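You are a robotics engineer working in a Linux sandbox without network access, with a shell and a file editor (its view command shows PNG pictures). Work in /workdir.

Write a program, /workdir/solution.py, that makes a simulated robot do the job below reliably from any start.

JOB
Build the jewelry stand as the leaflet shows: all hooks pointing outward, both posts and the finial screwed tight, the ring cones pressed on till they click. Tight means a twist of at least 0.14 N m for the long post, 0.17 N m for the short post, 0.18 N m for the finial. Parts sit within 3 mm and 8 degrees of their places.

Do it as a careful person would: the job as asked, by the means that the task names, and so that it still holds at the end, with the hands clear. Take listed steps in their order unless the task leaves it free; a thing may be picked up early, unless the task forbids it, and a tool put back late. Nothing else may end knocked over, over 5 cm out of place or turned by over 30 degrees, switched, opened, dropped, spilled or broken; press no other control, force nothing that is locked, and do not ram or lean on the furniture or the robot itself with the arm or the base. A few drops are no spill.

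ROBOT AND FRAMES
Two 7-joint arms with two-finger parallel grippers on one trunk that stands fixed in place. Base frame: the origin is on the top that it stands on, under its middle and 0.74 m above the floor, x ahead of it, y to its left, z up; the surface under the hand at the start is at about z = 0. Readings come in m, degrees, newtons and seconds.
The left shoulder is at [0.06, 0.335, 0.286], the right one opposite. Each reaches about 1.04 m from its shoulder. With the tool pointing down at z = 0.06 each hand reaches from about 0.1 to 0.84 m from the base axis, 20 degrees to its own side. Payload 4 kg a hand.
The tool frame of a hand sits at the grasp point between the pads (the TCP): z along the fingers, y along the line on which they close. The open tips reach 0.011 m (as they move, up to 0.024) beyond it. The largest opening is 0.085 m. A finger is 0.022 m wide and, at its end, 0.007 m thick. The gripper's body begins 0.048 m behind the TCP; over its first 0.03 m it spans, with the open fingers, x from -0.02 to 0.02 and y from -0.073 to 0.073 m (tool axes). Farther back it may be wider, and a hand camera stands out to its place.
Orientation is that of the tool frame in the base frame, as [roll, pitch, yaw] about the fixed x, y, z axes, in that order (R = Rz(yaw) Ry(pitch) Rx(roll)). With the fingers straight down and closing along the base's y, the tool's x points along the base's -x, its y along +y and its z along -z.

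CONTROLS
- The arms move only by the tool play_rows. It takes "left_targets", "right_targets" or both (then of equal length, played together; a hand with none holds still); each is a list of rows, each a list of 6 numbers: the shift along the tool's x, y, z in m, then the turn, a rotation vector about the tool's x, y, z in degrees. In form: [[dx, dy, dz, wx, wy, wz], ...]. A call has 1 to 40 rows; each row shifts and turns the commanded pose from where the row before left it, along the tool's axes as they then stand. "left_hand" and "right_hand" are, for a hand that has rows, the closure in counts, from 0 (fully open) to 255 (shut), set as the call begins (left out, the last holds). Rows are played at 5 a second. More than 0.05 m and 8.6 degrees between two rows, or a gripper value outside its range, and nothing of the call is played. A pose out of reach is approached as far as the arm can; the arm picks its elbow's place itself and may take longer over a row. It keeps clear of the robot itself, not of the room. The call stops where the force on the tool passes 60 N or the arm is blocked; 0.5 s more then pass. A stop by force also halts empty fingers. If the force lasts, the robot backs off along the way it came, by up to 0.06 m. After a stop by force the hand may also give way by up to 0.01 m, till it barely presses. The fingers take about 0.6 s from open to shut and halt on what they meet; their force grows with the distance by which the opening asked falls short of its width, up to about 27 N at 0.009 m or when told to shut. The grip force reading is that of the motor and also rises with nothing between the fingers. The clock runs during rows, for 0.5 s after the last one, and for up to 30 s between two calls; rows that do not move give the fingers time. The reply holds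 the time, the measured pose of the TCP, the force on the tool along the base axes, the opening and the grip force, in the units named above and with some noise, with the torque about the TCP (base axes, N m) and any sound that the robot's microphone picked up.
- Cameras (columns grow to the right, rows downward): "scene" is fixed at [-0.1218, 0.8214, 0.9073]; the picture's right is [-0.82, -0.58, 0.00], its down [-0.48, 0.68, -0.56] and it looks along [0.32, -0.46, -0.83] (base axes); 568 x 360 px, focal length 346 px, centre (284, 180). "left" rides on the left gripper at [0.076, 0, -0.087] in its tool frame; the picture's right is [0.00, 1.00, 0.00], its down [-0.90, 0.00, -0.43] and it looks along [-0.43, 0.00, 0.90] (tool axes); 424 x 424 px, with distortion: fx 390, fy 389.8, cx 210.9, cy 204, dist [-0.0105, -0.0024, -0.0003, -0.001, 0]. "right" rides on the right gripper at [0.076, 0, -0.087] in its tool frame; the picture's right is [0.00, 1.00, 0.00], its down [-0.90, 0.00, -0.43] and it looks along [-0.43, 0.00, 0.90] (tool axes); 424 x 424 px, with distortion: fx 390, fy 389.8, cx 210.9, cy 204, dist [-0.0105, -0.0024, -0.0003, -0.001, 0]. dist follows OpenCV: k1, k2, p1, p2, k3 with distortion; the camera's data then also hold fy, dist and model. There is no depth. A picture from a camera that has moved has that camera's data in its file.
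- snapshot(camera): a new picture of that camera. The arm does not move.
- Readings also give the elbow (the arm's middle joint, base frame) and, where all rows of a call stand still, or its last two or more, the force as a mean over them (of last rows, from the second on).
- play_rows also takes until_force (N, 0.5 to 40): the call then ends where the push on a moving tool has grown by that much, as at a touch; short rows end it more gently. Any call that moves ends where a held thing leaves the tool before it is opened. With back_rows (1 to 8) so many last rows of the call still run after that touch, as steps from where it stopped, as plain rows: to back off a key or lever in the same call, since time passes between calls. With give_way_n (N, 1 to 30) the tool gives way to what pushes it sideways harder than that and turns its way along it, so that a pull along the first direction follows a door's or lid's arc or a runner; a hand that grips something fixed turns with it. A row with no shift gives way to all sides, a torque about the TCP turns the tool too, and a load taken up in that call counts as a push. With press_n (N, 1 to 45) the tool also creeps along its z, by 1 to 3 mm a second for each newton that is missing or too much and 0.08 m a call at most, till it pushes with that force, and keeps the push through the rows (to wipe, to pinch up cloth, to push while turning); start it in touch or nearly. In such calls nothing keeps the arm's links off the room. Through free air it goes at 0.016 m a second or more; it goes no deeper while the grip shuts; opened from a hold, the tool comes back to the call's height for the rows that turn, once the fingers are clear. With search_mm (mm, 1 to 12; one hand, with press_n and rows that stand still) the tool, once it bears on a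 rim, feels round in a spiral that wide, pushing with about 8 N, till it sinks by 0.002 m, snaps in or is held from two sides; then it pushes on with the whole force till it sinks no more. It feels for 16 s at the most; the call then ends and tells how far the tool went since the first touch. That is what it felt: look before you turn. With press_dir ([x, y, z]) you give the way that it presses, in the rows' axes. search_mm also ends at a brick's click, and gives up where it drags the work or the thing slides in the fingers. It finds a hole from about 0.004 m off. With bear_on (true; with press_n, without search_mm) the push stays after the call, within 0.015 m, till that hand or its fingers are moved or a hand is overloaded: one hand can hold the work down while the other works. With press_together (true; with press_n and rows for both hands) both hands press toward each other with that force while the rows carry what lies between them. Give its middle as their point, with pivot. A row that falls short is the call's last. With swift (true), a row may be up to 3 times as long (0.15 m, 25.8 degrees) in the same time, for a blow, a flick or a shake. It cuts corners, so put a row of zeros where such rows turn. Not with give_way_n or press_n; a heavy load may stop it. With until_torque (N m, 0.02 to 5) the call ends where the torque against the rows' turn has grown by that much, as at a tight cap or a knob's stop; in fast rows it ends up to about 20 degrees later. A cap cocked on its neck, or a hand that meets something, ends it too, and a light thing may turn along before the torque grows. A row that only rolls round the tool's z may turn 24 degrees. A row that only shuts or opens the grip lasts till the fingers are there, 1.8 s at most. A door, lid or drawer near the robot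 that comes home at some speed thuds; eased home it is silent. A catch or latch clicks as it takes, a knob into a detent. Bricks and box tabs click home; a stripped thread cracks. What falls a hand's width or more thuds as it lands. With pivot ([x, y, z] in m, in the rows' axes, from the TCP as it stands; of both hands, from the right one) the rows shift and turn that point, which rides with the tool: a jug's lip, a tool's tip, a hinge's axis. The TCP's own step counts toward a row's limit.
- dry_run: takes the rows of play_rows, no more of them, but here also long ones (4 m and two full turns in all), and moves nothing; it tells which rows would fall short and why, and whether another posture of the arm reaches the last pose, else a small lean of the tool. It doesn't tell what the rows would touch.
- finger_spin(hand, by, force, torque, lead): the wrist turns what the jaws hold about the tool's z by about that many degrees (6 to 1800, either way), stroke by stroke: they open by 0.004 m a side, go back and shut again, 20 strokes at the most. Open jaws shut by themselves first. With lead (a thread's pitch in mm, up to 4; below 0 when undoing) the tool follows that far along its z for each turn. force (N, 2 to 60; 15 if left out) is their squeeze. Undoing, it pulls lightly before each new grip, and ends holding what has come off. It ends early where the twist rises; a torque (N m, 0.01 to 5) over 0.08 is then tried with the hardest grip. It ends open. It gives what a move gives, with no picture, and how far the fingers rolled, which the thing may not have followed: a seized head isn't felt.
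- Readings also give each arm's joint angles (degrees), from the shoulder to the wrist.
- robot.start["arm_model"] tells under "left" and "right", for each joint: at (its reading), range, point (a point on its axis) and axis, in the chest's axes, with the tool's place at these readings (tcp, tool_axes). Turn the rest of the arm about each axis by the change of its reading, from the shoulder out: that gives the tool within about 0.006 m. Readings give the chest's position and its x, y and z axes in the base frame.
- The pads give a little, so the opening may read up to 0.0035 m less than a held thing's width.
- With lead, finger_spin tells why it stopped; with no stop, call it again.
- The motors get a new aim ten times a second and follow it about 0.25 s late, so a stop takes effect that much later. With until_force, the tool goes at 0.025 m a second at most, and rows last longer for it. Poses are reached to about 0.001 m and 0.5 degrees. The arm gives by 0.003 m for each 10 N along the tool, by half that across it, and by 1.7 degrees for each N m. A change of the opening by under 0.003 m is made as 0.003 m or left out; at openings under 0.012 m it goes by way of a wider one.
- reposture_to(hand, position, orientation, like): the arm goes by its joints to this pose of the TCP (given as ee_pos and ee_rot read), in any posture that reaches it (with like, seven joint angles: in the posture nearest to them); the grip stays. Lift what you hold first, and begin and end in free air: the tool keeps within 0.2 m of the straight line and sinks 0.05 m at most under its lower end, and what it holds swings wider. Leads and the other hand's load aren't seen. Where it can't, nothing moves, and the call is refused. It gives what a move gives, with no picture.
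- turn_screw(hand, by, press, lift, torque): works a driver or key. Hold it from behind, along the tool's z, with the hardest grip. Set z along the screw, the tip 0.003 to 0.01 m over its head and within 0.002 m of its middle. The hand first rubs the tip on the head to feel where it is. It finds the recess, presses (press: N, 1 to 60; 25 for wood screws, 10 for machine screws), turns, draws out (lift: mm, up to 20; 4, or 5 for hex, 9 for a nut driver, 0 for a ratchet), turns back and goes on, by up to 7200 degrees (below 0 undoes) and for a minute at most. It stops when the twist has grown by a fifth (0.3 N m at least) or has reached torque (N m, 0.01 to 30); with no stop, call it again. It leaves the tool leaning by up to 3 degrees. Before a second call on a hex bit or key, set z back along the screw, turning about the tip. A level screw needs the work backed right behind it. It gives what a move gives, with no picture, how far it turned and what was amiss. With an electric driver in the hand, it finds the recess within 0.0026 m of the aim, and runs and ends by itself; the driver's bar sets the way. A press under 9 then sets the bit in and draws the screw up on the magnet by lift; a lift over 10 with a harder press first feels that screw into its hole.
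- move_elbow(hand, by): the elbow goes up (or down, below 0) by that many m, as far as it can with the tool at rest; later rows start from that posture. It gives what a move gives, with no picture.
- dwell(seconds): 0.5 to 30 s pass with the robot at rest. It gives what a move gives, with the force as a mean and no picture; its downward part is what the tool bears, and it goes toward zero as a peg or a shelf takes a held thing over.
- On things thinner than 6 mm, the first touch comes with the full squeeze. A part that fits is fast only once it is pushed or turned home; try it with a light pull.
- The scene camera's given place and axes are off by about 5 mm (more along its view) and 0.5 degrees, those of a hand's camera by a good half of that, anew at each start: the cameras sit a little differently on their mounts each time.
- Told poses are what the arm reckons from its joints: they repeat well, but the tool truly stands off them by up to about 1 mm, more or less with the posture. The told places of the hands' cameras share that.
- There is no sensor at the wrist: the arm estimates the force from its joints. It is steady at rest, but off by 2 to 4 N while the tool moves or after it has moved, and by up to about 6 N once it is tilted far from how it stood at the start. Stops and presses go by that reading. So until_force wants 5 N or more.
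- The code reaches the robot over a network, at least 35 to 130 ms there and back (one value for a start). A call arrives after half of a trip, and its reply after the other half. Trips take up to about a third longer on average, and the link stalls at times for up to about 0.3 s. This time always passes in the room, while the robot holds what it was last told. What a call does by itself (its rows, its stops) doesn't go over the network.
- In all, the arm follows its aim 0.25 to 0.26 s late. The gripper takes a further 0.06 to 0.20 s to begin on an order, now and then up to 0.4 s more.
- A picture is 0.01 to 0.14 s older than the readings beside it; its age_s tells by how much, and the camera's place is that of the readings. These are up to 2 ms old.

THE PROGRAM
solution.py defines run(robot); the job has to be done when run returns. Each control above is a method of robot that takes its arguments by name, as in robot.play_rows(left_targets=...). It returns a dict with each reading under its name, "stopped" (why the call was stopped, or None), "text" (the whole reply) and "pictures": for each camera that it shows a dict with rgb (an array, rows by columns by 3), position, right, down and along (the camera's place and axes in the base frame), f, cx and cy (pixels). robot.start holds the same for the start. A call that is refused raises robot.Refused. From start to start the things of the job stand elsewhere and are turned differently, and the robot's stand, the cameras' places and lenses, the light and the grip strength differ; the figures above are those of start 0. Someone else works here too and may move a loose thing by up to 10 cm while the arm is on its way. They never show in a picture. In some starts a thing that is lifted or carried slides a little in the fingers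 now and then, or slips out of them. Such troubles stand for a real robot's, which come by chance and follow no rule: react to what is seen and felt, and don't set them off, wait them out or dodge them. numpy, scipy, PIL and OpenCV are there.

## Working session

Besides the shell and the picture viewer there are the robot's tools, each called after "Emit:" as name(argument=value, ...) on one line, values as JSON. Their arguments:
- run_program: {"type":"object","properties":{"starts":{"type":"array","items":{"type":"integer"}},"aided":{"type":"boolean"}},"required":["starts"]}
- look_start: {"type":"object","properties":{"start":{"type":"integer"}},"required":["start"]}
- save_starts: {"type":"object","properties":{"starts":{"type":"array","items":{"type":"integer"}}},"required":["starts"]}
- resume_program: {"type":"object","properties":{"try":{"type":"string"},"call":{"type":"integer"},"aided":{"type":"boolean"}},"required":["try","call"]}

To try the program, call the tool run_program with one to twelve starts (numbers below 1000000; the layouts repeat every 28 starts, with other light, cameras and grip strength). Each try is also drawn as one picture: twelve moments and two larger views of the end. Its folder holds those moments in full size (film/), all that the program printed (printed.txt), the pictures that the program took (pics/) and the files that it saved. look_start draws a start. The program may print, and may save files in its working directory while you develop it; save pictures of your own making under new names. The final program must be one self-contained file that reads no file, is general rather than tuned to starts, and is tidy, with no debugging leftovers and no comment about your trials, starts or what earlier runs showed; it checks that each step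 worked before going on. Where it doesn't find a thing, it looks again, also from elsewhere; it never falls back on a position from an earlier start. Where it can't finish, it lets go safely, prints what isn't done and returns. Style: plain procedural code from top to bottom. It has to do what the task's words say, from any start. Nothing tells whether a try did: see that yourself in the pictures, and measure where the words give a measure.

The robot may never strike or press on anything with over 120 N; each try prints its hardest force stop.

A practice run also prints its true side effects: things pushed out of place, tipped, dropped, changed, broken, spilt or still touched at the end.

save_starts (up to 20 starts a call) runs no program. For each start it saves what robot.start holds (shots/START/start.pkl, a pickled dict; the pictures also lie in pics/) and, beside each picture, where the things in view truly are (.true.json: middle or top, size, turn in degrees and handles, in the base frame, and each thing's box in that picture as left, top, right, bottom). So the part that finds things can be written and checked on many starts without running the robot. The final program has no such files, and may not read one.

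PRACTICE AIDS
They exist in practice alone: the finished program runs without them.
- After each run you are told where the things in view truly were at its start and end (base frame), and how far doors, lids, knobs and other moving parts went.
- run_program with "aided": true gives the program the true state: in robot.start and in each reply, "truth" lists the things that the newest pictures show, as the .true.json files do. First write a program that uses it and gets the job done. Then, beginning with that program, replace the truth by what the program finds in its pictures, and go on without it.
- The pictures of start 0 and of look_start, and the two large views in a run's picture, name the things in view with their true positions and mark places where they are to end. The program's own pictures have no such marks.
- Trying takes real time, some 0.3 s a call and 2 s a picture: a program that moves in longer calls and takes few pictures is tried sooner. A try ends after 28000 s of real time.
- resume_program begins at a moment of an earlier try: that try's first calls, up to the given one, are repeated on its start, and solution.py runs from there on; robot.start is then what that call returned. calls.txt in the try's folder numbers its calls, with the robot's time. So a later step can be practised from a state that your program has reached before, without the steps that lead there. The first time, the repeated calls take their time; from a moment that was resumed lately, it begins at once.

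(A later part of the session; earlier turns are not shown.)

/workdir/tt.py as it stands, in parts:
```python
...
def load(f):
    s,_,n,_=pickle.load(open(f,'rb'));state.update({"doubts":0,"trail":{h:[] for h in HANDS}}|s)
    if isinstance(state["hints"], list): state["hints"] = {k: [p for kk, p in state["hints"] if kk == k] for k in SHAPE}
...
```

```bash
cd /workdir && head -3 runs/050_start2121/calls.txt | cut -c1-300; awk 'NR>=680 && NR<=800' runs/050_start2121/calls.txt | cut -c1-170
```

```text
1 3.3 s reposture_to
2 10.5 s reposture_to
3 10.6 s snapshot
680 1683.7 s play_rows
681 1685.1 s play_rows
682 1688.9 s reposture_to
683 1694.9 s reposture_to
684 1697.2 s reposture_to
685 1697.2 s snapshot
686 1701.8 s reposture_to
687 1701.8 s snapshot
688 1704.6 s play_rows
689 1705.8 s play_rows
690 1706.5 s play_rows
691 1708.3 s play_rows
692 1711.6 s reposture_to
693 1712.8 s play_rows
694 1712.8 s snapshot
695 1714.9 s play_rows
696 1717.1 s play_rows
697 1718.2 s play_rows
698 1721.2 s play_rows
699 1722.4 s reposture_to
700 1722.5 s snapshot
701 1725.9 s play_rows
702 1727.5 s play_rows
703 1728.4 s play_rows
704 1730.2 s play_rows
705 1731.8 s reposture_to
706 1733.1 s reposture_to
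707 1734.3 s reposture_to
708 1735.6 s reposture_to
709 1736.9 s play_rows
710 1737.0 s snapshot
711 1740.1 s play_rows
712 1741.3 s play_rows
713 1742.0 s play_rows
714 1743.8 s play_rows
715 1747.1 s reposture_to
716 1748.3 s play_rows
717 1748.3 s snapshot
718 1750.5 s play_rows
719 1752.7 s play_rows
720 1753.8 s play_rows
721 1756.8 s play_rows
722 1758.8 s reposture_to
723 1758.9 s snapshot
724 1762.3 s play_rows
725 1763.9 s play_rows
726 1765.2 s play_rows
727 1767.0 s play_rows
728 1768.5 s reposture_to
729 1769.8 s reposture_to
730 1771.2 s reposture_to
731 1772.4 s reposture_to
732 1773.8 s play_rows
733 1773.8 s snapshot
734 1777.6 s play_rows
735 1778.8 s play_rows
736 1779.6 s play_rows
737 1781.3 s play_rows
738 1784.8 s reposture_to
739 1787.8 s reposture_to
740 1790.9 s reposture_to
741 1793.8 s reposture_to
742 1794.9 s play_rows
743 1795.0 s snapshot
744 1797.5 s play_rows
745 1799.6 s play_rows
746 1800.8 s play_rows
747 1801.9 s play_rows
748 1803.7 s play_rows
749 1806.5 s reposture_to
750 1808.9 s reposture_to
751 1812.2 s reposture_to
752 1815.2 s reposture_to
753 1816.4 s play_rows
754 1816.4 s snapshot
755 1818.3 s play_rows
756 1819.5 s play_rows
757 1820.2 s play_rows
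758 1822.0 s play_rows
759 1825.2 s reposture_to
760 1828.0 s reposture_to
761 1830.0 s reposture_to
762 1831.8 s reposture_to
763 1833.0 s play_rows
764 1833.0 s snapshot
765 1836.5 s reposture_to
766 1836.5 s snapshot
767 1846.6 s reposture_to
768 1846.7 s snapshot
769 1851.6 s reposture_to
770 1851.6 s snapshot
771 1854.8 s play_rows
772 1856.0 s play_rows
773 1856.8 s play_rows
774 1858.5 s play_rows
775 1879.7 s reposture_to
776 1881.0 s play_rows
777 1881.1 s snapshot
778 1883.4 s play_rows
779 1885.5 s play_rows
780 1886.5 s play_rows
781 1887.4 s play_rows
782 1889.2 s play_rows
783 1898.0 s reposture_to
784 1901.3 s reposture_to
785 1904.4 s reposture_to
786 1905.6 s play_rows
787 1905.6 s snapshot
788 1907.5 s play_rows
789 1908.8 s play_rows
790 1909.5 s play_rows
791 1911.3 s play_rows
792 1916.3 s reposture_to
793 1920.5 s reposture_to
794 1924.5 s reposture_to
795 1928.3 s reposture_to
796 1929.8 s play_rows
797 1929.9 s snapshot
798 1935.0 s reposture_to
799 1937.7 s reposture_to
800 1937.8 s snapshot
```

```bash
cd /workdir && cat src/j_building.py src/k_run.py
```

```text
# ---------------------------------------------------------------- building the stand

STEPS = ["mirror", "dish", "cone", "long post", "six-way hub", "long hook", "short post", "four-way hub", "short hook", "finial"]
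SEATS = {
    "mirror": [shift(SLOT[0] / 1000, SLOT[1] / 1000, SLAB_TOP) @ turn("z", yaw) for yaw in (0, 180)],
    "dish": [shift(RING[0] / 1000, RING[1] / 1000, SLAB_TOP)],
    "cone": [shift(x / 1000, y / 1000, SLAB_TOP) for x, y in PEGS],
    "long post": [shift(z=SLAB_TOP)],
    "six-way hub": [shift(z=0.088) @ turn("z", yaw) for yaw in range(0, 360, 60)],
    "long hook": [turn("z", yaw) @ shift(0.04, 0, 0.101) for yaw in range(0, 360, 60)],
    "short post": [shift(z=0.114)],
    "four-way hub": [shift(z=0.154) @ turn("z", yaw) for yaw in range(0, 360, 90)],
    "short hook": [turn("z", yaw) @ shift(0.04, 0, 0.167) for yaw in range(0, 360, 90)],
    "finial": [shift(z=0.18)],
}
ENTRY = {"mirror": 0.014, "dish": 0.006, "cone": 0.007, "long post": 0.012, "short post": 0.012, "finial": 0.012,
         "six-way hub": 0.038, "four-way hub": 0.038, "long hook": 0.0115, "short hook": 0.0115}
SCREWED = ("long post", "short post", "finial")
STANDS_PROUD = {"long post": 0.005, "short post": 0.005, "finial": 0.0075, "cone": 0.0015}
PITCH, STROKE, TIGHT = 1.25, 100, 0.26
CLAMPED = {"short post": "six-way hub", "finial": "four-way hub"}
DRAG = {"six-way hub": 0.5, "four-way hub": 6}
CARRIER = {"long hook": "six-way hub", "short hook": "four-way hub"}


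def open_seats(kind):
    """The poses that are still to be filled by a part of this kind; those of hooks go with their hub."""
    seats = [state["slab"]["pose"] @ seat for seat in SEATS[kind]]
    if kind in CARRIER:
        hub = fitted(CARRIER[kind])[0]
        seats = [hub["pose"] @ inverse(SEATS[hub["kind"]][0]) @ seat for seat in SEATS[kind]]
    return [seat for seat in seats if all(gap(seat, thing["pose"])[0] > 0.015 for thing in fitted(kind))]


def nearest_seat(kind, pose):
    options = [option for seat in open_seats(kind) for option in alike(kind, seat, 2)]
    return min(options, key=lambda option: np.dot(gap(option, pose), [1000, 1]))


def insert(held, seat, attempt):
    """Lowers the held part into its seat, feeling for it if need be; tells whether it went in.

    A hook is tried a little to either side instead, because rubbing on its socket would turn the hub."""
    hand, kind, entry = held["hand"], held["kind"], ENTRY[held["kind"]]
    stop = STANDS_PROUD.get(kind, 0)
    sidesteps = [(0, 1.2, -1.2), (0.6, -0.6, 2.2, -2.2), (0,)][attempt] if kind in CARRIER else (0,)

    def height():
        note("at", (tool_pose(hand) @ held["grip"])[:3, 3] - seat[:3, 3])
        return (tool_pose(hand) @ held["grip"])[2, 3] - seat[2, 3] - stop

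    move(hand, raised(seat @ inverse(held["grip"]), entry + 0.014), step=0.012)
    for sidestep in sidesteps:
        tool = seat @ shift(y=sidestep / 1000) @ inverse(held["grip"])
        if not move(hand, raised(tool, entry + 0.004), step=0.003, until_force=8 if sidestep == sidesteps[0] else 30)["stopped"]:
            move(hand, *[raised(tool, entry - depth / 1000) for depth in range(-2, 4)], raised(tool, stop - 0.003), step=0.002, until_force=7)
        if height() < entry - stop - 0.002:
            break
    else:
        if len(sidesteps) > 1:
            return False
    slid = np.clip(height() + stop - entry - 0.0005, 0, 0.005) * (kind in SCREWED)
    entry, stop = entry + slid, stop + slid
    for _ in range(2):
        if height() < 0.0025:
            break
        play(hand, [STILL] * 10, press_n=8, press_dir=(-tool[2, :3]).tolist(), search_mm=3 + 2 * attempt)
        if height() > entry - stop - 0.002:
            break
    aside = np.linalg.norm((tool_pose(hand) @ held["grip"] - seat)[:2, 3])
    return height() < 0.0025 and (aside < 0.006 or "snap" in state["heard"])


def screw_tight(part):
    """Turns a part down its thread till it bears, then tightens it; gives the twist that was reached.

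    The strokes are short, as long ones swing the elbow round and pull the tool off the part's axis."""
    hand, tool = part["hand"], tool_pose(part["hand"])
    state["held"], rolled, reached, torque = None, 0, 0, TIGHT
    for stroke in [STROKE / 2] + [STROKE] * 30:
        reply = call("finger_spin", hand=hand, by=stroke, torque=0.1, lead=PITCH)
        rolled += reply.get("fingers rolled", 0)
        if "twist" in str(reply["stopped"]):
            if "twist" in str(call("finger_spin", hand=hand, by=60, torque=torque)["stopped"]):
                return torque
            reached, torque = 0.1, max(torque - 0.02, 0.21)
        move(hand, raised(tool, -PITCH / 1000 * rolled / 360) @ turn("z", -STROKE / 2))
        note("joints", joints_of(hand))
    return reached


def press_on(hand, spot, force, step=0.0015):
    """Presses straight down on a spot with shut fingers."""
    if opening(hand) > 0.002:
        set_jaws(hand, 0)
    tool = tool_pose(hand)
    lean = -tool[2, :3]
    corner = 0.0053 * lean + [0.00575 * np.clip(lean[0] / 0.3, -1, 1), 0, tip_reach(0) - 0.0053]
    touch = shift(*(spot - apply(tool, corner))) @ tool
    move(hand, raised(touch, 0.003), step=0.004)
    move(hand, raised(touch, -0.02), step=step, until_force=force)
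    note("pressed", tool_pose(hand)[:3, 3] - touch[:3, 3])
    move(hand, raised(touch, 0.02), step=0.008)


def press_cone(cone):
    """Presses on a cone's tip, harder each time, till it clicks; tells whether it did."""
    for force, step in ((22, 0.0015), (36, 0.0015), (40, 0.003)):
        if "snap" not in state["heard"]:
            press_on(cone["hand"], apply(cone["pose"], [0, 0, SHAPE["cone"][0][:, 2].max()]), force, step)
    if "snap" not in state["heard"]: note("NO SNAP")
    return "snap" in state["heard"]


def seen_in_seat(part, views):
    """The pose that some views show for a fitted part: its seat, or stuck above it; None if it is not there."""
    seat, sights = part["pose"], [sight_of(view, part) for view in views]
    match = fit(sights, seat, (0.5, 0.5, 0.7, 2, 2, 3), None, (5, 3, 2))[1]
    guesses = [seat @ shift(z=height) for height in (0.003, 0.006, 0.009, 0.012)]
    guesses += [seat @ turn("x", tilt) @ shift(z=height) for tilt in (15, -15, 30, -30) for height in (0.005, 0.009) if part["kind"] in HOOKS]
    guesses += [seat @ turn("y", tilt) @ shift(z=0.006) for tilt in (8, -8, 16, -16) if part["kind"] == "mirror"]
    stuck, better, _ = best_fit(sights, guesses, (1, 1, 2, 4, 4, 4), None, (8, 5, 3, 2))
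    note("sits", part["kind"], match, "stuck", better, stuck[:3, 3] - seat[:3, 3], gap(stuck, seat)[1])
    if better > max(0.55, match + 0.15) and stuck[2, 3] > seat[2, 3] + 0.002:
        return stuck
    return seat if match > 0.45 else None


def make_sure(part, place):
    """Checks that a part has stayed in its seat, in doubt from two sides, the mirror by its face. A hook that stands proud is pressed down."""
    hand, kind = part["hand"], part["kind"]
    for _ in range(3):
        open_jaws(hand)
        views = [look(hand)]
        track_stand(views[0], part["pose"][:3, 3])
        if kind == "mirror":
            views = [look_at(middle_of(part), 0.27, along=part["pose"][:3, 1])]
        elif seen_in_seat(part, views) is part["pose"]:
            return
        else:
            views.append(look_at(middle_of(part), 0.27))
        track_stand(views[-1], part["pose"][:3, 3])
        pose = seen_in_seat(part, views)
        if pose is None:
            forget(part)
            raise Trouble(f"the {kind} did not stay in its seat")
        if pose is part["pose"] or kind in (*SCREWED, "cone"):
            return
        if kind not in CARRIER or gap(pose, part["pose"])[1] > 12:
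            break
        approach(place)
        press_on(hand, apply(pose, [0, 0, 0.018]), 8)
        rise(hand, 0.03)
    part.update(pose=pose, fitted=False, trust=CERTAIN)
    raise Trouble(f"the {kind} is stuck above its seat")


def fit_part(place):
    """Puts the held part into its seat and makes it fast. One that has slid in the fingers is first gripped anew."""
    held = state["held"]
    hand, kind = held["hand"], held["kind"]
    approach(place)
    state["heard"] = ""
    for attempt in range(3):
        view = look(hand)
        track_stand(view, place["pose"][:3, 3])
        if not measure_grip(view) and kind != "mirror" and held.get("regrips", 0) < 2:
            held.update(grasp=held["grasp"] | {"fits": False}, regrips=held.get("regrips", 0) + 1)
            raise Trouble(f"the {kind} sits badly in the fingers")
        seat = nearest_seat(kind, place["pose"])
        checkpoint("seat")
        if insert(held, seat, attempt):
            break
        move(hand, raised(tool_pose(hand), 0.02), raised(seat @ inverse(held["grip"]), HOVER), step=0.01)
    else:
        held.update(grasp=held["grasp"] | {"fits": kind == "mirror"}, regrips=0)
        raise Trouble(f"the {kind} does not go into its seat")
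    held.update(pose=seat, fitted=True)
    if kind in SCREWED:
        held["twist"] = screw_tight(held)
        note("TWIST", held["twist"])
    let_go(held, 0.072 if kind == "cone" else HOVER)
    if kind == "cone":
        held["clicked"] = press_cone(held)
    make_sure(held, place)
    if held.get("twist") == 0:
        held["fitted"] = False
        raise Trouble(f"the {kind} does not catch its thread")


def turn_hub(hub, angle):
    """Grips a fitted hub from above and turns it, with its hooks, about the post. It is watched, as it may slip in the jaws."""
    goal = hub["pose"] @ turn("z", angle)
    steps = plan(hub, [goal])
    if not steps:
        raise Trouble(f"the {hub['kind']} cannot be reached")
    note("TURN", angle)
    grip(hub, steps[0])
    hand, axis = hub["hand"], hub["pose"][:3, 3]
    for _ in range(4):
        track_hub(look(hand))
        tool, angle = tool_pose(hand), wrap(heading(goal[:3, 0]) - heading(hub["pose"][:3, 0]))
        if abs(angle) < 0.8:
            break
        move(hand, *[about(axis, part) @ tool for part in np.linspace(0, angle, int(abs(angle) / 5) + 2)[1:]])
        move_things(tier(hub), about(axis, heading((tool_pose(hand) @ inverse(tool))[:3, 0])))
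    let_go(hub)
    open_jaws(hand)
    track_stand(look(hand), axis)


def misalignment(hub):
    return wrap(heading(state["slab"]["pose"][:3, 0]) - heading(hub["pose"][:3, 0]), PERIOD[hub["kind"]])


def check_fitted(parts, spot):
    """Makes sure that some fitted parts are all still there; one that several views do not show is struck off."""
    for _ in range(5):
        view = look_at(spot, 0.3)
        track_stand(view, spot)
        parts = [part for part in parts if seen_in_seat(part, [view]) is None]
        if not parts:
            return
    for part in parts:
        forget(part)
    raise Trouble(f"a {parts[0]['kind']} has left its seat")


def align_hub(hub):
    """Turns a hub into line with the slab, allowing for the screw on top to drag it along a little."""
    check_fitted(tier(hub)[1:], apply(hub["pose"], [0, 0, 0.02]))
    hub["turns"], angle = hub.get("turns", 0) + 1, misalignment(hub) + DRAG[hub["kind"]]
    hub["aligned"] = abs(angle) < 0.6 + 0.6 * hub["turns"]
    note("ALIGN", angle)
    if not hub["aligned"]:
        turn_hub(hub, angle)


def deliver(kind):
    """Carries the held part to its seat or to where it is gripped anew."""
    held = state["held"]
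    steps = held["kind"] == kind and plan(held, open_seats(kind))
    if steps and len(steps) == 2:
        return fit_part(steps[1])
    steps = steps or plan(held)
    if not steps:
        state["failed"].clear()
        held["grip"] = inverse(held["grasp"]["tool"])
        raise Trouble(f"there is nowhere to put the {held['kind']}")
    put_down(steps[1])


def helpful_turn(hub, planner):
    """An angle by which to turn a hub so that a plan can be made, or None."""
    parts, period = tier(hub), PERIOD[hub["kind"]]
    for angle in sorted(misalignment(hub) + np.arange(-180, 180, period / 2), key=abs)[1:]:
        change = about(hub["pose"][:3, 3], angle)
        move_things(parts, change)
        steps = planner()
        move_things(parts, inverse(change))
        if steps and plan(hub, [change @ hub["pose"]]):
            return angle
    return None


def pick_cost(thing, things, least=SQUEEZE):
    """How hard it would be to pick up a part if only some given things were about."""
    actual, state["things"] = state["things"], things
    steps = plan(thing, least=least)
    state["things"] = actual
    return steps[0]["cost"] + steps[0]["grasp"]["cost"] if steps else np.inf


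def cramped_part():
    """A loose part that the growing stand would box in before its turn has come; or None."""
    slab = state["slab"]["pose"]
    for thing in loose(*STEPS[1:]):
        if thing.setdefault("rescues left", 3) and np.linalg.norm(middle_of(thing) - slab[:3, 3]) < 0.25:
            kinds = STEPS[:STEPS.index(thing["kind"]) + (COUNT[thing["kind"]] > 1)]
            stand = [{"kind": kind, "pose": slab @ seat, "fitted": True} for kind in kinds for seat in SEATS[kind][:COUNT[kind]]]
            later = pick_cost(thing, fitted() + stand, LEAST_ROOM)
            if later > 150 and later >= pick_cost(thing, fitted()) + 100:
                return thing
            thing["rescues left"] = 0
    return None


def rescue(thing, due):
    """Takes a cramped part away from the stand. One that cannot be gripped is pushed away, unless its kind is due anyway."""
    thing["rescues left"] -= 1
    if steps := thing["rescues left"] and plan(thing, least=SQUEEZE):
        note("RESCUE", thing["kind"], middle_of(thing), steps[0]["cost"])
        return take(thing, steps[0])
    thing["rescues left"] = 0
    if push := thing["kind"] != due and thing["match"] > 0.7 and plan_shove(thing):
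        note("SHOVE early", thing["kind"], push[2][3][:3, 2:].ravel(), push[2][-1][:3, 3])
        shove(thing, *push)
    return None


def make_way(thing):
    """For a part that cannot be fitted as things stand: turns its hub, looks at it again, or else gets it out into the open."""
    hub = thing["kind"] in HOOKS and fitted(CARRIER[thing["kind"]])[0]
    angle = hub and plan(thing) and helpful_turn(hub, lambda: plan(thing, open_seats(thing["kind"])))
    if angle:
        return turn_hub(hub, angle)
    thing["snags"] = thing.get("snags", 0) + 1
    if thing["snags"] % 2:
        state["failed"] = [(hand, tool) for hand, tool in state["failed"] if thing["snags"] % 6 < 5 and gap(tool, thing["pose"])[0] < 0.05]
        view, thing["trust"] = look_at(middle_of(thing), 0.3), thing["trust"] * (thing["trust"] == CERTAIN)
        update_things(view)
        if not thing["trust"]:
            forget(thing)
        return None
    if pick_cost(thing, fitted()) + 100 < pick_cost(thing, state["things"]):
        distances = [(np.linalg.norm(middle_of(other) - middle_of(thing)), other) for other in loose() if other is not thing]
        for distance, other in sorted(distances, key=lambda entry: entry[0]):
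            steps = distance < 0.12 and plan(other)
            if steps:
                note("NEIGHBOUR", other["kind"])
                return take(other, steps[0])
    steps, push = plan(thing, least=SQUEEZE), thing["match"] > 0.62 and plan_shove(thing)
    if steps and not (push and thing["snags"] > 4):
        note("SQUEEZE", thing["kind"], steps[0]["cost"])
        return take(thing, steps[0])
    angle = hub and not steps and gap(hub["pose"], thing["pose"])[0] < 0.17 and helpful_turn(hub, lambda: plan(thing, least=SQUEEZE))
    if angle:
        return turn_hub(hub, angle)
    if push:
        note("SHOVE", thing["kind"], push[2][3][:3, 2:].ravel(), push[2][-1][:3, 3])
        return shove(thing, *push)
    return search_for(thing["kind"])


def fetch(kind):
    """Picks up the part of this kind that is easiest to fit."""
    options = []
    for thing in sorted(loose(kind), key=lambda other: (other is not state["last"], -other["trust"])):
        steps = plan(thing, open_seats(kind))
        if steps:
            options.append((sum(step["cost"] + REGRIP_COST / 2 for step in steps) + 1000 * (1 - thing["match"]), thing, steps))
            if thing is state["last"]:
                break
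    if options:
        _, thing, steps = min(options, key=lambda option: option[0])
        note("PLAN", kind, [(s["hand"][0], [i for i, g in enumerate(GRASPS[kind]) if g is s["grasp"]], s["skew"], round(s["cost"]), s["pose"][:2, 3].round(2).tolist()) for s in steps])
        return take(thing, steps[0])
    make_way(min(loose(kind), key=lambda thing: (thing.get("snags", 0), -thing["match"])))
    raise Trouble(f"there was no way to fit a {kind}")


def examine_oddities(kind, oddities, most):
    """While a part is missing, takes a close look at those odd things that might be it."""
    spots = [(match, spot) for match, odd_kind, spot in oddities if odd_kind == kind]
    for _ in range(most):
        taken = cKDTree([middle_of(thing) for thing in state["things"]] + state["examined"][-6:])
        spots = [(match, spot) for match, spot in spots if taken.query(spot)[0] > 0.03]
        if spots and missing(kind):
            state["examined"].append(max(spots, key=lambda entry: entry[0])[1])
            examine(kind, state["examined"][-1])


def follow_hint(kind):
    """Looks for a part that has gone missing near where it was last known."""
    spot, oddities = state["hints"][kind].pop(0), []
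    for distance in (0.38, 0.5, 0.45):
        if missing(kind):
            view = look_at(spot, distance)
            update_things(view)
            oddities += view["oddities"]
    examine_oddities(kind, oddities, 2)


def search_for(kind):
    """Looks all over the table for a part, then into the corners that those pictures have left out."""
    state["sweeps"] += 1
    views, oddities = views_of(sweep_table([], state["sweeps"] % 3)), []
    cells = WITHIN_REACH[inside(WITHIN_REACH, state["edges"]) > 0.03]
    for looks_left in range(10, -1, -1):
        for view in views:
            update_things(view)
            oddities += view["oddities"]
            cells = cells[~well_shown(view, cells) | (pick_pixels(view["pale"], project(view, cells)) > 0)]
        if not (missing(kind) and len(cells) and looks_left):
            break
        spot = cells[np.argmax(cKDTree(cells).query_ball_point(cells, 0.1, return_length=True))]
        views, cells = [], cells[np.linalg.norm(cells - spot, axis=1) > 0.12]
        with suppress(Trouble):
            views.append(look_at(spot, 0.4))
    examine_oddities(kind, oddities, 4)
    raise Trouble(f"a {kind} was missing")


def find_stand_again():
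    """Finds the slab after it has been shifted."""
    slab = state["slab"]["pose"]
    view = look_at(slab[:3, 3], 0.5)
    free = usable_pixels(view, []) & ~cv2.dilate(tidy(view["brass"] + view["pink"] + view["teal"] > 0.5, 1), disc(2))
    poses = [thing["pose"] @ turn("z", yaw) for thing in search(view, "marble", free) for yaw in (0, 180)]
    pose = min(poses, key=lambda option: np.dot(gap(option, slab), [1000, 1]), default=None)
    if pose is None or gap(pose, slab)[0] > 0.15:
        raise Trouble("the slab is not where it was")
    note("SLAB", pose[:3, 3] - slab[:3, 3], gap(pose, slab))
    guesses = [level(pose @ shift(x=step / 1000) @ inverse(slab), slab[:3, 3]) for step in (0, 20, -20, 40, -40)]
    fits = [fit_brass(view, fitted(), guess, pose[:3, 3], (5, 5, 0.3, 0.1, 0.1, 2), placed(SHAPE["slab"], slab)) for guess in guesses]
    move_things(fitted(), level(max(fits, key=lambda option: option[1])[0], slab[:3, 3]))
    state["stand lost"] = False
    track_stand(view, pose[:3, 3])


def is_ambiguous(thing):
    """Whether a part is a hook that seems to stand on its peg or its head; one picture hardly tells those poses apart."""
    return thing["kind"] in HOOKS and abs(thing["pose"][2, 2]) > 0.7 and thing["trust"] < CERTAIN and not thing.get("examined")


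def advance(kind):
    """Does the next thing that is needed to fit a part of this kind."""
    hubs = [hub for hub in fitted(CLAMPED.get(kind)) if not hub.get("aligned")]
    lost = [other for other in STEPS if missing(other) and state["hints"][other]]
    if state["stand lost"]:
        find_stand_again()
    elif state["held"]:
        deliver(kind)
    elif lost:
        follow_hint(lost[0])
    elif cramped := cramped_part():
        rescue(cramped, kind)
    elif hubs:
        align_hub(hubs[0])
    elif hook := next(filter(is_ambiguous, loose(kind)), None):
        hook["examined"] = True
        examine(kind, middle_of(hook))
    elif loose(kind):
        fetch(kind)
    else:
        search_for(kind)


# ---------------------------------------------------------------- the whole job

def unfinished():
    return [kind for kind in STEPS if len(fitted(kind)) < COUNT[kind]]


def inspect_stand():
    """Makes sure that no part has been knocked out of its seat since it was fitted."""
    for kinds in (["mirror", "dish"], ["cone"], ["long hook"], ["short hook"]):
        check_fitted(fitted(*kinds), np.mean([middle_of(part) for part in fitted(*kinds)], 0))


def build():
    """Works through the leaflet's steps in their order, and gives up at one that takes too many tries."""
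    tries = dict.fromkeys(STEPS, 0)
    while True:
        kind = (unfinished() or STEPS[-1:])[0]
        tries[kind] += 1
        if tries[kind] > 50 + 15 * COUNT[kind]:
            raise Trouble(f"no way was found to fit the {kind}")
        checkpoint(kind)
        try:
            if not unfinished():
                return inspect_stand()
            advance(kind)
        except Trouble as trouble:
            note("TROUBLE", trouble)
            tries[kind] += 3


def leave():
    """Sets down what is still held and takes both hands away from the stand."""
    for attempt in range(6):
        try:
            if state["held"] and attempt < 3:
                deliver(None)
            elif state["held"]:
                put_down_here()
            for hand in HANDS:
                park(hand)
            return
        except Trouble as trouble:
            print(f"While leaving: {trouble}.")


def run(robot):
    try:
        survey(begin(robot))
        build()
    except Trouble as trouble:
        print(f"Stopped: {trouble}.")
    leave()
    faults = [f"{COUNT[kind] - len(fitted(kind))} x {kind} not fitted" for kind in unfinished()]
    faults += [f"{part['kind']} not tight" for part in fitted(*SCREWED) if part.get("twist", 0) < 0.2]
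    faults += ["a cone did not click" for cone in fitted("cone") if not cone.get("clicked")]
    print("Not done: " + ", ".join(faults) + "." if faults else "The stand is built.")
```

```bash
cd /workdir && cat > solution.py <<'E'
from PIL import Image
def run(robot):
    print(robot.start["text"])
    print(robot.start["stopped"])
    for cam in ("left","scene"):
        r=robot.snapshot(camera=cam)
    print(r.get("truth"))
E
cat src/e_motion.py | head -120
```

```text
# ---------------------------------------------------------------- moving

class Trouble(Exception):
    """A step did not go as planned."""


class Blocked(Trouble):
    """The arm cannot get to a place this way."""


def tool_pose(hand):
    reading = state["reading"]
    return make_pose(reading[hand + "_ee_pos"], Rotation.from_euler("xyz", reading[hand + "_ee_rot"], degrees=True).as_matrix())


def joints_of(hand):
    return np.array(state["reading"][hand + "_joint angles"]) * JOINT_SIGN[hand]


def opening(hand):
    return state["reading"][hand + "_gripper_width"]


def call(control, **arguments):
    """Runs one of the robot's controls, and notes sounds and the loss of a held part."""
    try:
        reply = state["reading"] = getattr(state["robot"], control)(**arguments)
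    except state["robot"].Refused as refusal:
        raise Blocked(f"{control} was refused: {refusal}") from refusal
    state["heard"] += str(reply.get("heard", ""))
    held = state["held"]
    if held and opening(held["hand"]) < 0.002:
        state["held"], held["pose"] = None, tool_pose(held["hand"]) @ held["grip"]
        forget(held)
        open_jaws(held["hand"])
        raise Trouble(f"the {held['kind']} slipped out of the fingers")
    if held and "left the" in str(reply["stopped"]):
        call("dwell", seconds=0.5)
        held.update(width=opening(held["hand"]), grasp=held["grasp"] | {"fits": False})
        raise Trouble(f"the {held['kind']} slipped and hangs in the fingers")
    return reply


def play(hand, rows, width=None, **options):
    if width is not None:
        options[hand + "_hand"] = int(np.clip(round(255 * (1 - width / OPEN)), 0, 255))
    return call("play_rows", **{hand + "_targets": rows}, **options)


def set_jaws(hand, width):
    play(hand, [STILL], width)


def open_jaws(hand):
    if opening(hand) < OPEN - 0.002:
        set_jaws(hand, OPEN)


def move(hand, *poses, step=0.04, **options):
    """Moves the tool in straight lines through some poses."""
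    start, rows = tool_pose(hand), []
    for goal in poses:
        distance, angle = gap(start, goal)
        count = int(np.ceil(max(distance / step, angle / 7, 1)))
        spin = Rotation.from_matrix(start[:3, :3].T @ goal[:3, :3]).as_rotvec() / count
        for i in range(count):
            axes = start[:3, :3] @ Rotation.from_rotvec(i * spin).as_matrix()
            rows.append([float(value) for value in (*(axes.T @ (goal[:3, 3] - start[:3, 3]) / count), *np.degrees(spin))])
        start = goal
    for first in range(0, len(rows), 40):
        if play(hand, rows[first:first + 40], **options)["stopped"]:
            break
    return state["reading"]


def raised(pose, height):
    return shift(z=height) @ pose


def carried_shape(hand):
    held = state["held"]
    return hand_shape(opening(hand), placed(SHAPE[held["kind"]], held["grip"]) if held and held["hand"] == hand else ())


def effort(hand, joints):
    """How much it takes to get to a posture, in degrees of the joint that has farthest to go."""
    return np.abs(joints - joints_of(hand)).max() + 80 * (OTHER[hand] not in state["parked"])


def higher(hand, joints, height, position=None):
    """A posture like a given one, with the tool some height above where it is, or above some position."""
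    tool = arm_chain(hand, joints)[2]
    options = postures(hand, raised(tool if position is None else make_pose(position, tool[:3, :3]), height), room=2)
    return min(options, key=lambda option: np.abs(option - joints).max(), default=joints)


def line(start, end):
    return np.linspace(start, end, int(np.abs(end - start).max() / 3) + 3)


def grown_way(hand, start, goal, is_clear):
    """The stops on a way between two postures, found by growing a tree of retraced, upward and random moves from each; or None."""
    trees = [[[start]], [[goal]]]
    low, high = [min(start[0], goal[0]) - 30, -25, 0, 20, -160, -108, -160], [max(start[0], goal[0]) + 30, 70, 0, 135, 160, 108, 160]

    def grow(tree, target, most):
        branch = min(tree, key=lambda stops: np.abs((stops[-1] - target) * [3, 3, 0, 2, 1, 2, 0.5]).sum())
        steps = list(takewhile(is_clear, line(branch[-1], target)[1:most]))
        tree += [branch + steps[-1:]] * bool(steps)
        return branch + steps[-1:]

    for stop in state["trail"][hand][:-9:-1]:
        grow(trees[0], stop, None)
    for tree, end in zip(trees, (start, goal)):
        for height in np.arange(0.06, 0.45, 0.06):
            grow(tree, higher(hand, end, height), None)
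    for side, boldness in [(0, 1), (1, 1), (0, 0.2), (1, 0.2)] * 300:
        known_stop = trees[side][RANDOM.integers(len(trees[side]))][-1]
```

Emit:
resume_program(try="050_start2121", call=689, aided=true)

```text
start 2121: the program ran to its end; ended at 1703 s after 2 calls; force stops 0; side effects: none; picture: runs/051_start2121/film.png
truly, at the start (base frame, m): marble slab middle [0.214, -0.065, 0.016], turned 94.0 degrees; two-sided mirror middle [0.353, 0.101, 0.041], turned -78.0 degrees; six-way hub middle [0.55, -0.439, 0.013], turned -108.0 degrees; long hook middle [0.265, -0.262, 0.007], turned 11.0 degrees; long hook middle [0.203, -0.463, 0.007], turned -6.0 degrees; long hook middle [0.295, -0.56, 0.007], turned 97.0 degrees; long hook middle [0.243, -0.653, 0.007], turned 172.0 degrees; long hook middle [0.406, -0.476, 0.007], turned 120.0 degrees; long hook middle [0.165, -0.311, 0.007], turned -157.0 degrees; four-way hub middle [0.448, -0.071, 0.013], turned -49.0 degrees; short hook middle [0.268, 0.414, 0.007], turned -96.0 degrees; short hook middle [0.478, 0.181, 0.007], turned 52.0 degrees; short hook middle [0.21, 0.288, 0.007], turned 11.0 degrees; ring cone middle [0.425, -0.377, 0.008], turned 141.0 degrees; ring cone middle [0.521, -0.55, 0.008], turned 45.0 degrees; ring cone middle [0.104, -0.474, 0.008], turned 152.0 degrees
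truly, at the end (base frame, m): marble slab middle [0.214, -0.065, 0.016], turned 94.0 degrees; earring dish middle [0.249, -0.171, 0.031], turned 88.0 degrees; long hook middle [0.273, -0.096, 0.106], turned -28.0 degrees; four-way hub middle [0.214, -0.065, 0.167], turned -88.0 degrees; short hook middle [0.27, -0.065, 0.174], turned 0.0 degrees; short hook middle [0.455, 0.325, 0.023], turned 111.0 degrees; short hook middle [0.216, -0.121, 0.174], turned -88.0 degrees; finial middle [0.364, -0.182, 0.014], turned -73.0 degrees; short hook holder middle [0.275, 0.22, 0.01], turned -90.0 degrees; mirror holder middle [0.353, 0.101, 0.007], turned -78.0 degrees
]
right_gripper_width: 0.0853
right_finger_force: 0.0
right_joint angles: [-41.2, -0.5, 18.8, 70.4, 0.2, 100.2, 68.6]
right_elbow: [0.0549, -0.3329, 0.7071]
left joints allow a turn about the tool's z of: [220.0, -220.0]
chest position: [-0.0, -0.0001, 0.2857]
chest axes: [[1.0, 0.0, 0.0], [0.0, 1.0, 0.0], [0.0, 0.0, 1.0]]
stopped in row 9 (left hand): the force on the tool changed by as much as was asked; the commanded pose now lies on the row's line, as far along as the tool got
stopped in row 9 (left hand): the force on the tool changed by as much as was asked; the commanded pose now lies on the row's line, as far along as the tool got
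[{'name': 'marble slab', 'centre': [0.214, -0.065, 0.016], 'size': [0.3, 0.14, 0.032], 'yaw': 94.0, 'tilt': 0, 'foot_top_z': [0.0, 0.032]}, {'name': 'earring dish', 'centre': [0.249, -0.171, 0.031], 'size': [0.054, 0.054, 0.026], 'yaw': 88.0, 'tilt': 0, 'foot_top_z': [0.018, 0.044]}, {'name': 'six-way hub', 'centre': [0.214, -0.065, 0.101], 'size': [0.095, 0.09, 0.026], 'yaw': -28.0, 'tilt': 0, 'foot_top_z': [0.088, 0.114]}, {'name': 'long hook', 'centre': [0.273, -0.096, 0.106], 'size': [0.066, 0.014, 0.037], 'yaw': -28.0, 'tilt': 5, 'foot_top_z': [0.085, 0.127]}, {'name': 'long hook', 'centre': [0.217, -0.131, 0.108], 'size': [0.066, 0.014, 0.037], 'yaw': -87.0, 'tilt': 0, 'foot_top_z': [0.089, 0.126]}, {'name': 'four-way hub', 'centre': [0.214, -0.065, 0.167], 'size': [0.095, 0.095, 0.026], 'yaw': -88.0, 'tilt': 0, 'foot_top_z': [0.154, 0.18]}, {'name': 'short hook', 'centre': [0.27, -0.065, 0.174], 'size': [0.046, 0.014, 0.037], 'yaw': 0.0, 'tilt': 0, 'foot_top_z': [0.155, 0.192]}, {'name': 'short hook', 'centre': [0.455, 0.325, 0.023], 'size': [0.046, 0.014, 0.037], 'yaw': 111.0, 'tilt': 90, 'foot_top_z': [0.0, 0.046]}, {'name': 'short hook', 'centre': [0.216, -0.121, 0.174], 'size': [0.046, 0.014, 0.037], 'yaw': -88.0, 'tilt': 0, 'foot_top_z': [0.155, 0.192]}, {'name': 'ring cone', 'centre': [0.169, 0.022, 0.047], 'size': [0.024, 0.024, 0.058], 'yaw': 145.0, 'tilt': 0, 'foot_top_z': [0.018, 0.076]}, {'name': 'finial', 'centre': [0.364, -0.182, 0.014], 'size': [0.027, 0.027, 0.038], 'yaw': -73.0, 'tilt': 90, 'foot_top_z': [0.0, 0.027]}, {'name': 'short hook holder', 'centre': [0.275, 0.22, 0.01], 'size': [0.18, 0.044, 0.02], 'yaw': -90.0, 'tilt': 0, 'foot_top_z': [0.0, 0.02]}, {'name': 'mirror holder', 'centre': [0.353, 0.101, 0.007], 'size': [0.07, 0.05, 0.014], 'yaw':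 -78.0, 'tilt': 0, 'foot_top_z': [0.0, 0.014]}]
```

```bash
cd /workdir && cp tmp/final_050.py solution.py; head -14 runs/051_start2121/printed.txt; ls runs/051_start2121/pics | tail -5; python - <<'E'
from PIL import Image, ImageDraw
import glob
fs=sorted(glob.glob('runs/051_start2121/pics/*.png'))[-4:]
print(fs)
W=Image.new('RGB',(1136,2*424))
for i,f in enumerate(fs):
    im=Image.open(f); ImageDraw.Draw(im).text((3,3),f.split('/')[-1],fill='yellow'); W.paste(im,(i%2*568,i//2*424))
W.save('tmp/m.png')
E
```

```text
time: 1703.0
left_ee_pos: [0.4848, 0.3479, 0.0273]
left_ee_rot: [-179.5, 31.5, -0.4]
left_ft_force: [2.5, 1.3, -1.6]
left_ft_torque: [-0.13, 0.31, 0.24]
left_gripper_width: 0.0395
left_finger_force: 0.1
left_joint angles: [-1.2, 58.3, 0.5, 75.0, 1.2, 78.2, 1.6]
left_elbow: [0.4182, 0.343, 0.507]
right_ee_pos: [0.2346, -0.6322, 0.5096]
right_ee_rot: [170.8, -3.6, 8.8]
right_ft_force: [1.3, 1.0, 0.5]
right_ft_torque: [0.01, 0.29, -0.03]
right_gripper_width: 0.0853
751_left.json
751_left.png
752_scene.json
752_scene.png
['runs/051_start2121/pics/751_left.png', 'runs/051_start2121/pics/752_scene.png']
```

View /workdir/tmp/m.png

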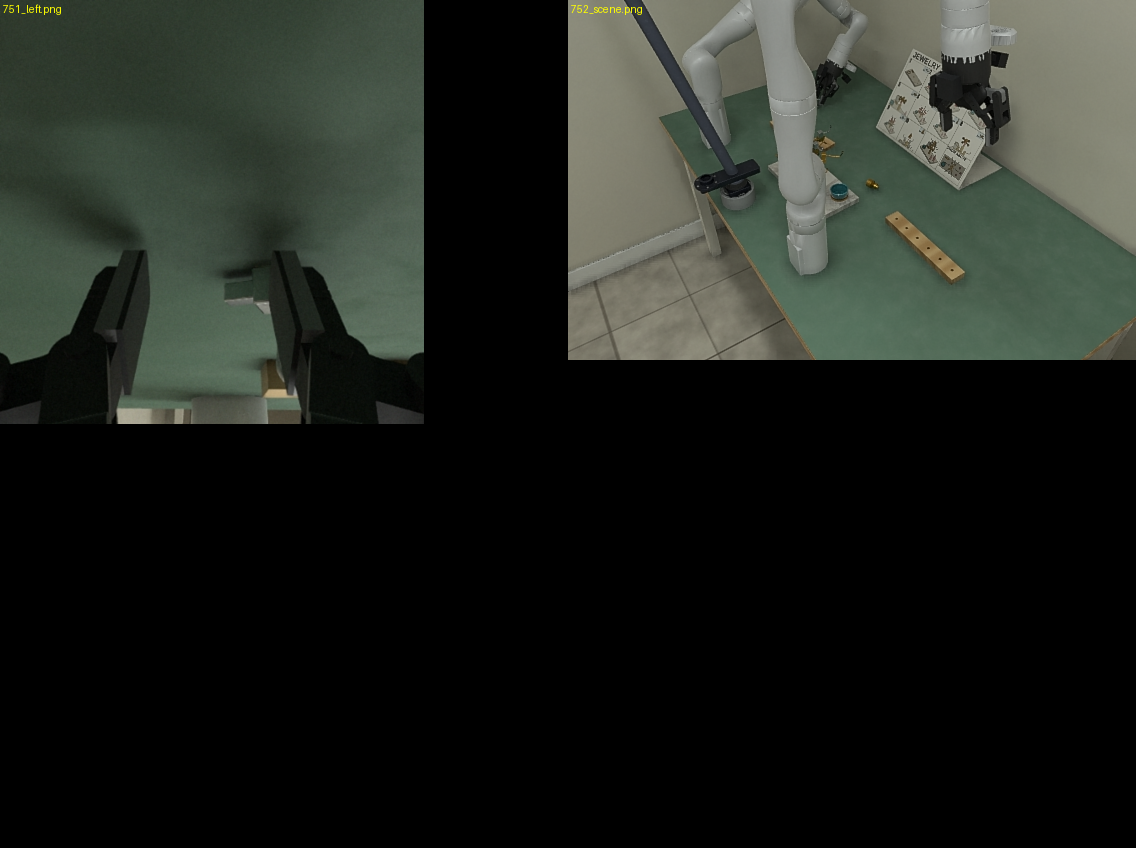

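```bash
cd /workdir && cat b.sh tt.py && ls src && cat src/z_* 2>/dev/null | head -120; sed -n 120,260p src/e_motion.py
```

```text
#!/bin/bash
# b.sh test-file 'python lines appended'
cd /workdir; ./build.sh src/DEV.py src/T_$1.py; shift; for l in "$@"; do echo "$l" >> solution.py; done
exec(open('dv.py').read())
def note(*a):
    if os.environ.get('V'): print(*a)
def checkpoint(*a,**k): pass
def load(f):
    s,_,n,_=pickle.load(open(f,'rb'));state.update({"doubts":0,"trail":{h:[] for h in HANDS}}|s)
    if isinstance(state["hints"], list): state["hints"] = {k: [p for kk, p in state["hints"] if kk == k] for k in SHAPE}
def last(run): return sorted(glob.glob(f'runs/{run}/c*.pkl'))[-1]
def show(kind,steps): return steps and [(s["hand"][0], [i for i, g in enumerate(GRASPS[kind]) if g is s["grasp"]], s["skew"], round(s["cost"]), s["pose"][:2, 3].round(2).tolist()) for s in steps]
def dump(*kinds):
    for t in state['things']:
        if not kinds or t['kind'] in kinds: print(t['kind'],t['pose'][:3,3].round(3),'fit' if t['fitted'] else '', round(t.get('match',0),2), round(t.get('trust',0),2), 'z',t['pose'][:3,2].round(2),'x',t['pose'][:3,0].round(2))
def why(thing,poses,label,fits=False):
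    pts={h:with_other_arm(obstacles(without=thing),h) for h in HANDS}
    for h in HANDS:
        out=[]
        for i,g in enumerate(GRASPS[thing['kind']]):
            if fits and not g['fits']: continue
            c,j=reach_costs(h,g,np.array(poses))
            for k in np.flatnonzero(np.isfinite(c)):
                out.append((i,round(c[k]),round(1000*posture_clearance(h,j[k,0],g['shape'],pts[h])),round(1000*posture_clearance(h,j[k,1],OPEN_HAND,pts[h]))))
        print(label,h,sorted(out,key=lambda o:-min(o[2],o[3]))[:8])
DEV.py
DEVOLD_motion.py
T_a.py
T_b.py
T_m.py
T_s.py
T_survey.py
a_base.py
b_shapes.py
c_pictures.py
d_room.py
e_motion.py
f_finding.py
g_survey.py
h_grasps.py
i_handling.py
j_building.py
k_run.py
        known_stop = trees[side][RANDOM.integers(len(trees[side]))][-1]
        first = grow(trees[side], known_stop + boldness * (RANDOM.uniform(low, high) - known_stop), 16)
        second = grow(trees[1 - side], first[-1], None)
        if np.allclose(first[-1], second[-1]):
            stops, way = (first + second[-2::-1])[::1 - 2 * side], [start]
            while len(stops) > 1:
                stops = stops[next(i for i in range(len(stops) - 1, 0, -1) if i == 1 or all(map(is_clear, line(stops[0], stops[i])[1:]))):]
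                way.append(stops[0])
            return way[1:-1]
    return None


def routes(hand, goal):
    """Series of postures by which the arm gets to a goal posture without touching anything.

    The low and roomy ones come first, and those that keep a held part well away from the table's edges."""
    start, shape, points = joints_of(hand), carried_shape(hand), with_other_arm(obstacles(), hand, joints_of(OTHER[hand]))
    at_ends = [(end, posture_clearance(hand, end, shape, points)) for end in (start, goal)]
    ends = np.array([arm_chain(hand, joints)[2][:3, 3] for joints in (start, goal)])

    def folded(joints, lean, bend):
        return np.array([joints[0], lean, 0, bend, 0, 170 - lean - bend, joints[6]])

    def is_clear(joints, needed, brim):
        needed = min(needed, *[room - 0.003 + 0.001 * np.abs(joints - end).max() for end, room in at_ends])
        over_table = not state["held"] or leeway(arm_chain(hand, joints)[2][None, :3, 3])[0] > min(brim, leeway(ends).min() - 0.02)
        return over_table and freedom(joints) > min(13, freedom(start) - 2) and posture_clearance(hand, joints, shape, points) >= needed

    def along_line(height, stops, bow):
        parts = np.arange(1, stops + 1) / (stops + 1)
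        aside = bow * np.cross(ends[1] - ends[0], [0, 0, 1])
        return [higher(hand, start + part * (goal - start), height, ends[0] + part * (ends[1] - ends[0]) + np.sin(np.pi * part) * aside) for part in parts]

    def legs(way):
        return [line(a, b) for a, b in zip([start, *way], [*way, goal])]

    def pieces(way):
        return [joints for leg in legs(way) if np.ptp(leg, axis=0).max() > 0.1 for joints in straight_pieces(hand, leg)]

    low = [[]] + [along_line(height, stops, bow) for height in (0.015, 0.05) for stops in (1, 3) for bow in (0, 0.25, -0.25)]
    ways = [[higher(hand, (start + goal) / 2, height)] for height in (0.04, 0.12)] + [along_line(0.12, stops, 0) for stops in (1, 3)]
    for height in (0.08, 0.16, 0.26):
        first, last = higher(hand, start, height), higher(hand, goal, height)
        ways += [[first], [last], [first, last], [first, higher(hand, (first + last) / 2, height, ends.mean(0)), last]]
    for lean, bend in ((20, 85), (0, 85), (-20, 100)):
        middle = [folded(start, lean, bend), folded(goal, lean, bend)]
        ways += [middle[:1], middle[1:], middle, [higher(hand, start, 0.12), *middle, higher(hand, goal, 0.12)]]
    for brim, least in [(0.12, 0.014), (0.02, 0.014), (-0.1, 0.008)] * bool(state["held"]) + [(-1, 0.008)]:
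        for needed, group in ((0.02, low), (0.012, low), (0.02, ways), (least, ways)):
            for way in group:
                samples = np.vstack([leg[1:] for leg in legs(way)])
                if all(is_clear(joints, needed, brim) for offset in range(4) for joints in samples[offset::4]):
                    yield pieces(way)
        for needed, rise_by in ((0.02, 0.15), (0.014, 0.3), (least, 0.5)):
            floor, ceiling = min(ends[:, 2].min() - 0.005, 0.1), ends[:, 2].max() + rise_by
            way = grown_way(hand, start, goal, lambda joints: floor < arm_chain(hand, joints)[2][2, 3] < ceiling and is_clear(joints, needed, brim))
            note("GROWN", brim, needed, way and len(way))
            if way is not None:
                yield pieces(way)


def straight_pieces(hand, leg):
    """Splits a series of postures where the tool would swing wide or dip; gives the end of each piece."""
    path = np.array([arm_chain(hand, joints)[2][:3, 3] for joints in leg])
    swing = np.linalg.norm(path - np.linspace(path[0], path[-1], len(path)), axis=1).max()
    if len(leg) < 4 or (swing < 0.16 and path[:, 2].min() > path[[0, -1], 2].min() - 0.03):
        return [leg[-1]]
    return straight_pieces(hand, leg[:len(leg) // 2 + 1]) + straight_pieces(hand, leg[len(leg) // 2:])


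def go_to_posture(hand, joints, splits=3):
    """Moves the arm by its joints; a move that the robot refuses as a whole is made in halves."""
    tool = arm_chain(hand, joints)[2]
    try:
        call("reposture_to", hand=hand, position=tool[:3, 3].tolist(), like=(joints * JOINT_SIGN[hand]).tolist(),
             orientation=Rotation.from_matrix(tool[:3, :3]).as_euler("xyz", degrees=True).tolist())
    except Blocked:
        if not splits:
            raise
        go_to_posture(hand, (joints_of(hand) + joints) / 2, splits - 1)
        go_to_posture(hand, joints, splits - 1)
    distance, angle = gap(tool, tool_pose(hand))
    if distance > 0.01 or angle > 3:
        raise Blocked(f"the {hand} arm did not arrive: {state['reading']['stopped']}")


def travel(hand, goal):
    """Takes the arm to a posture; where a way fails, it tries another."""
    for attempt in range(3):
        way = next(islice(routes(hand, goal), 2 * attempt, None), None)
        if way is None:
            break
        try:
            for joints in way:
                state["trail"][hand].append(joints_of(hand))
                go_to_posture(hand, joints)
            return
        except Blocked as trouble:
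            note("travel", trouble)
    raise Blocked(f"the {hand} arm finds no clear way")


def rest_posture(hand, swing, spin):
    return np.array([np.sign(SHOULDER[hand][1]) * swing, 0, 0, 70, 0, 100, np.clip(spin, -90, 90)])


def park(hand):
    """Raises an arm out of the other one's way."""
    if hand in state["parked"]:
        return
    shape, points = hand_shape(OPEN), obstacles()
    options = [rest_posture(hand, swing, joints_of(hand)[6]) for swing in (60, 40, 20, 0)]
    state["rest"][hand] = max(options, key=lambda joints: posture_clearance(hand, joints, shape, points))
    travel(hand, state["rest"][hand])
    state["parked"].add(hand)


def use(hand):
    park(OTHER[hand])
    state["parked"].discard(hand)


def look(hand):
    view, held = make_view(hand, state["robot"].snapshot(camera=hand)["pictures"][hand], opening(hand)), state["held"]
    if held:
        held["pose"] = view["tool"] @ held["grip"]
    return view
```

```bash
cd /workdir && cat src/DEV.py src/T_a.py src/T_s.py; python - <<'E'
import json,numpy as np
for n in (758,765,767,774,781,791,798,804,814,824,836,846,852,859,869,880,883):
    j=json.load(open(f'runs/050_start2121/pics/{n}_left.json'))
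    if n==758: print(j.keys())
    p,r,d,a=[np.array(j[k]) for k in ('position','right','down','along')]
    # tool axes
    y=r; x=-0.9*d-0.43*a; z=-0.43*d+0.9*a
    t=p-0.076*x+0.087*z
    print(n,t.round(3),'z',z.round(2),'y',y.round(2))
E
```

```text
# ======== development only
import pickle, time, traceback
LOG = open("log.txt", "w")
def log(*a):
    with np.printoptions(precision=4, suppress=True, linewidth=200):
        print("%7.1f" % state["reading"]["time"], *a, file=LOG, flush=True)
_call, _look = call, look
NCALL = [0]
def call(control, **arguments):
    NCALL[0] += 1
    try:
        r = _call(control, **arguments)
    except Blocked as e:
        NCALL[0] -= 1
        log("  REFUSED", control, np.round(arguments.get("position", 0), 3), np.round(arguments.get("like", 0)), "from", np.round(state["reading"].get(str(arguments.get("hand")) + "_joint angles", 0)), e)
        raise
    except Trouble as e:
        log("  #%d DROP" % NCALL[0], control, [l for l in state["reading"]["text"].split("\n") if "stopped" in l or "heard" in l or "width" in l or "ee_pos" in l])
        raise
    h = arguments.get("hand") or ("left" if "left_targets" in arguments else "right")
    o = {k: v for k, v in arguments.items() if not k.endswith("targets") and k not in ("position", "orientation", "like", "hand")}
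    extra = [l for l in r["text"].split("\n") if l and not l.startswith(("time", "left_", "right_", "chest")) and "joints allow" not in l]
    extra = [l.replace("the commanded pose now lies on the row's line, as far along as the tool got", "").replace("the force on the tool changed by as much as was asked", "FORCE") for l in extra]
    o = {k.replace("until_", "u").replace("left_", "").replace("right_", ""): v for k, v in o.items() if k != "press_dir"}
    dq = np.abs(np.array(r[h + "_joint angles"]) - arguments["like"]).max().round() if "like" in arguments else ""
    log("  #%d" % NCALL[0], control[:6], h[0], o or "", r[h + "_ee_pos"], "F", r[h + "_ft_force"], "w", r[h + "_gripper_width"], dq, extra or "")
    return r
NPIC = [0]
def look(hand):
    NCALL[0] += 1
    r = state["robot"].snapshot(camera=hand)
    p = r["pictures"][hand]
    NPIC[0] += 1
    state["truth"] = r.get("truth")
    log("  #%d" % NCALL[0], "picture", NPIC[0], hand)
    pickle.dump({"hand": hand, "picture": p, "width": opening(hand), "truth": r.get("truth"),
                 "state": {k: state[k] for k in ("table tint", "mount", "mount error", "things", "held")}}, open("v%03d.pkl" % NPIC[0], "wb"))
    view, held = make_view(hand, p, opening(hand)), state["held"]
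    if held:
        held["pose"] = view["tool"] @ held["grip"]
    return view | {"n": NPIC[0]}
def note(*a):
    log(*[round(float(x), 4) if isinstance(x, (float, np.floating)) else np.array(x) if isinstance(x, tuple) else x for x in a])
def checkpoint(name, **extra):
    log("CHECKPOINT", name, NCALL[0])
    pickle.dump(({k: v for k, v in state.items() if k != "robot"}, extra, NCALL[0], NPIC[0]), open("c%04d.pkl" % NCALL[0], "wb"))
def restore(robot, path):
    s, extra, NCALL[0], NPIC[0] = pickle.load(open(path, "rb"))
    state.update({"trail": {hand: [] for hand in HANDS}, "examined": [], "failed": [], "doubts": 0, "heard": "", "last": None, "stand lost": False, "sweeps": 0, "rest": {hand: np.array([np.sign(SHOULDER[hand][1]) * 60, 0, 0, 70, 0, 100, 0]) for hand in HANDS}} | s, robot=robot)
    if isinstance(state["hints"], list): state["hints"] = {k: [s for kk, s in state["hints"] if kk == k] for k in SHAPE}
    return extra
RESUME = None
def run(robot):
    t0, left = time.time(), []
    try:
        if RESUME:
            restore(robot, RESUME)
        else:
            survey(begin(robot))
            note("FOUND", {k: n for k in SHAPE for n in [sum(t["kind"] == k for t in state["things"])] if n != COUNT[k]})
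        while True:
            try:
                build()
                note("HUBS", [misalignment(h) for h in fitted("six-way hub", "four-way hub")])
                break
            except Trouble as e:
                kind = (unfinished() or ["look"])[0]
                log("GAVE UP", e)
                left.append(kind)
                break
        checkpoint("leave")
        leave()
    except Exception:
        log(traceback.format_exc())
        left.append("CRASH")
    checkpoint("end")
    print(left, round(state["reading"]["time"]), round(time.time() - t0), __import__("resource").getrusage(0).ru_maxrss // 1024, "MB")
RESUME = None
def run(robot):
    restore(robot, RESUME)
    state["reading"], state["parked"], state["failed"] = robot.dwell(seconds=0.5), {"right"}, []
    state["rest"]["right"] = joints_of("right")
    forget(max(fitted("long hook"), key=lambda t: t["pose"][1, 3]))
    state["hints"]["long hook"] = [np.array([0.33, 0.27, 0])]
    for _ in range(25):
        try:
            checkpoint("x")
            advance("long hook")
            if len(fitted("long hook")) == 6: break
        except Trouble as e:
            log("TROUBLE", e)
        except Exception:
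            log(traceback.format_exc())
            break
    checkpoint("end")Traceback (most recent call last):
  File "<stdin>", line 3, in <module>
FileNotFoundError: [Errno 2] No such file or directory: 'runs/050_start2121/pics/758_left.json'
```

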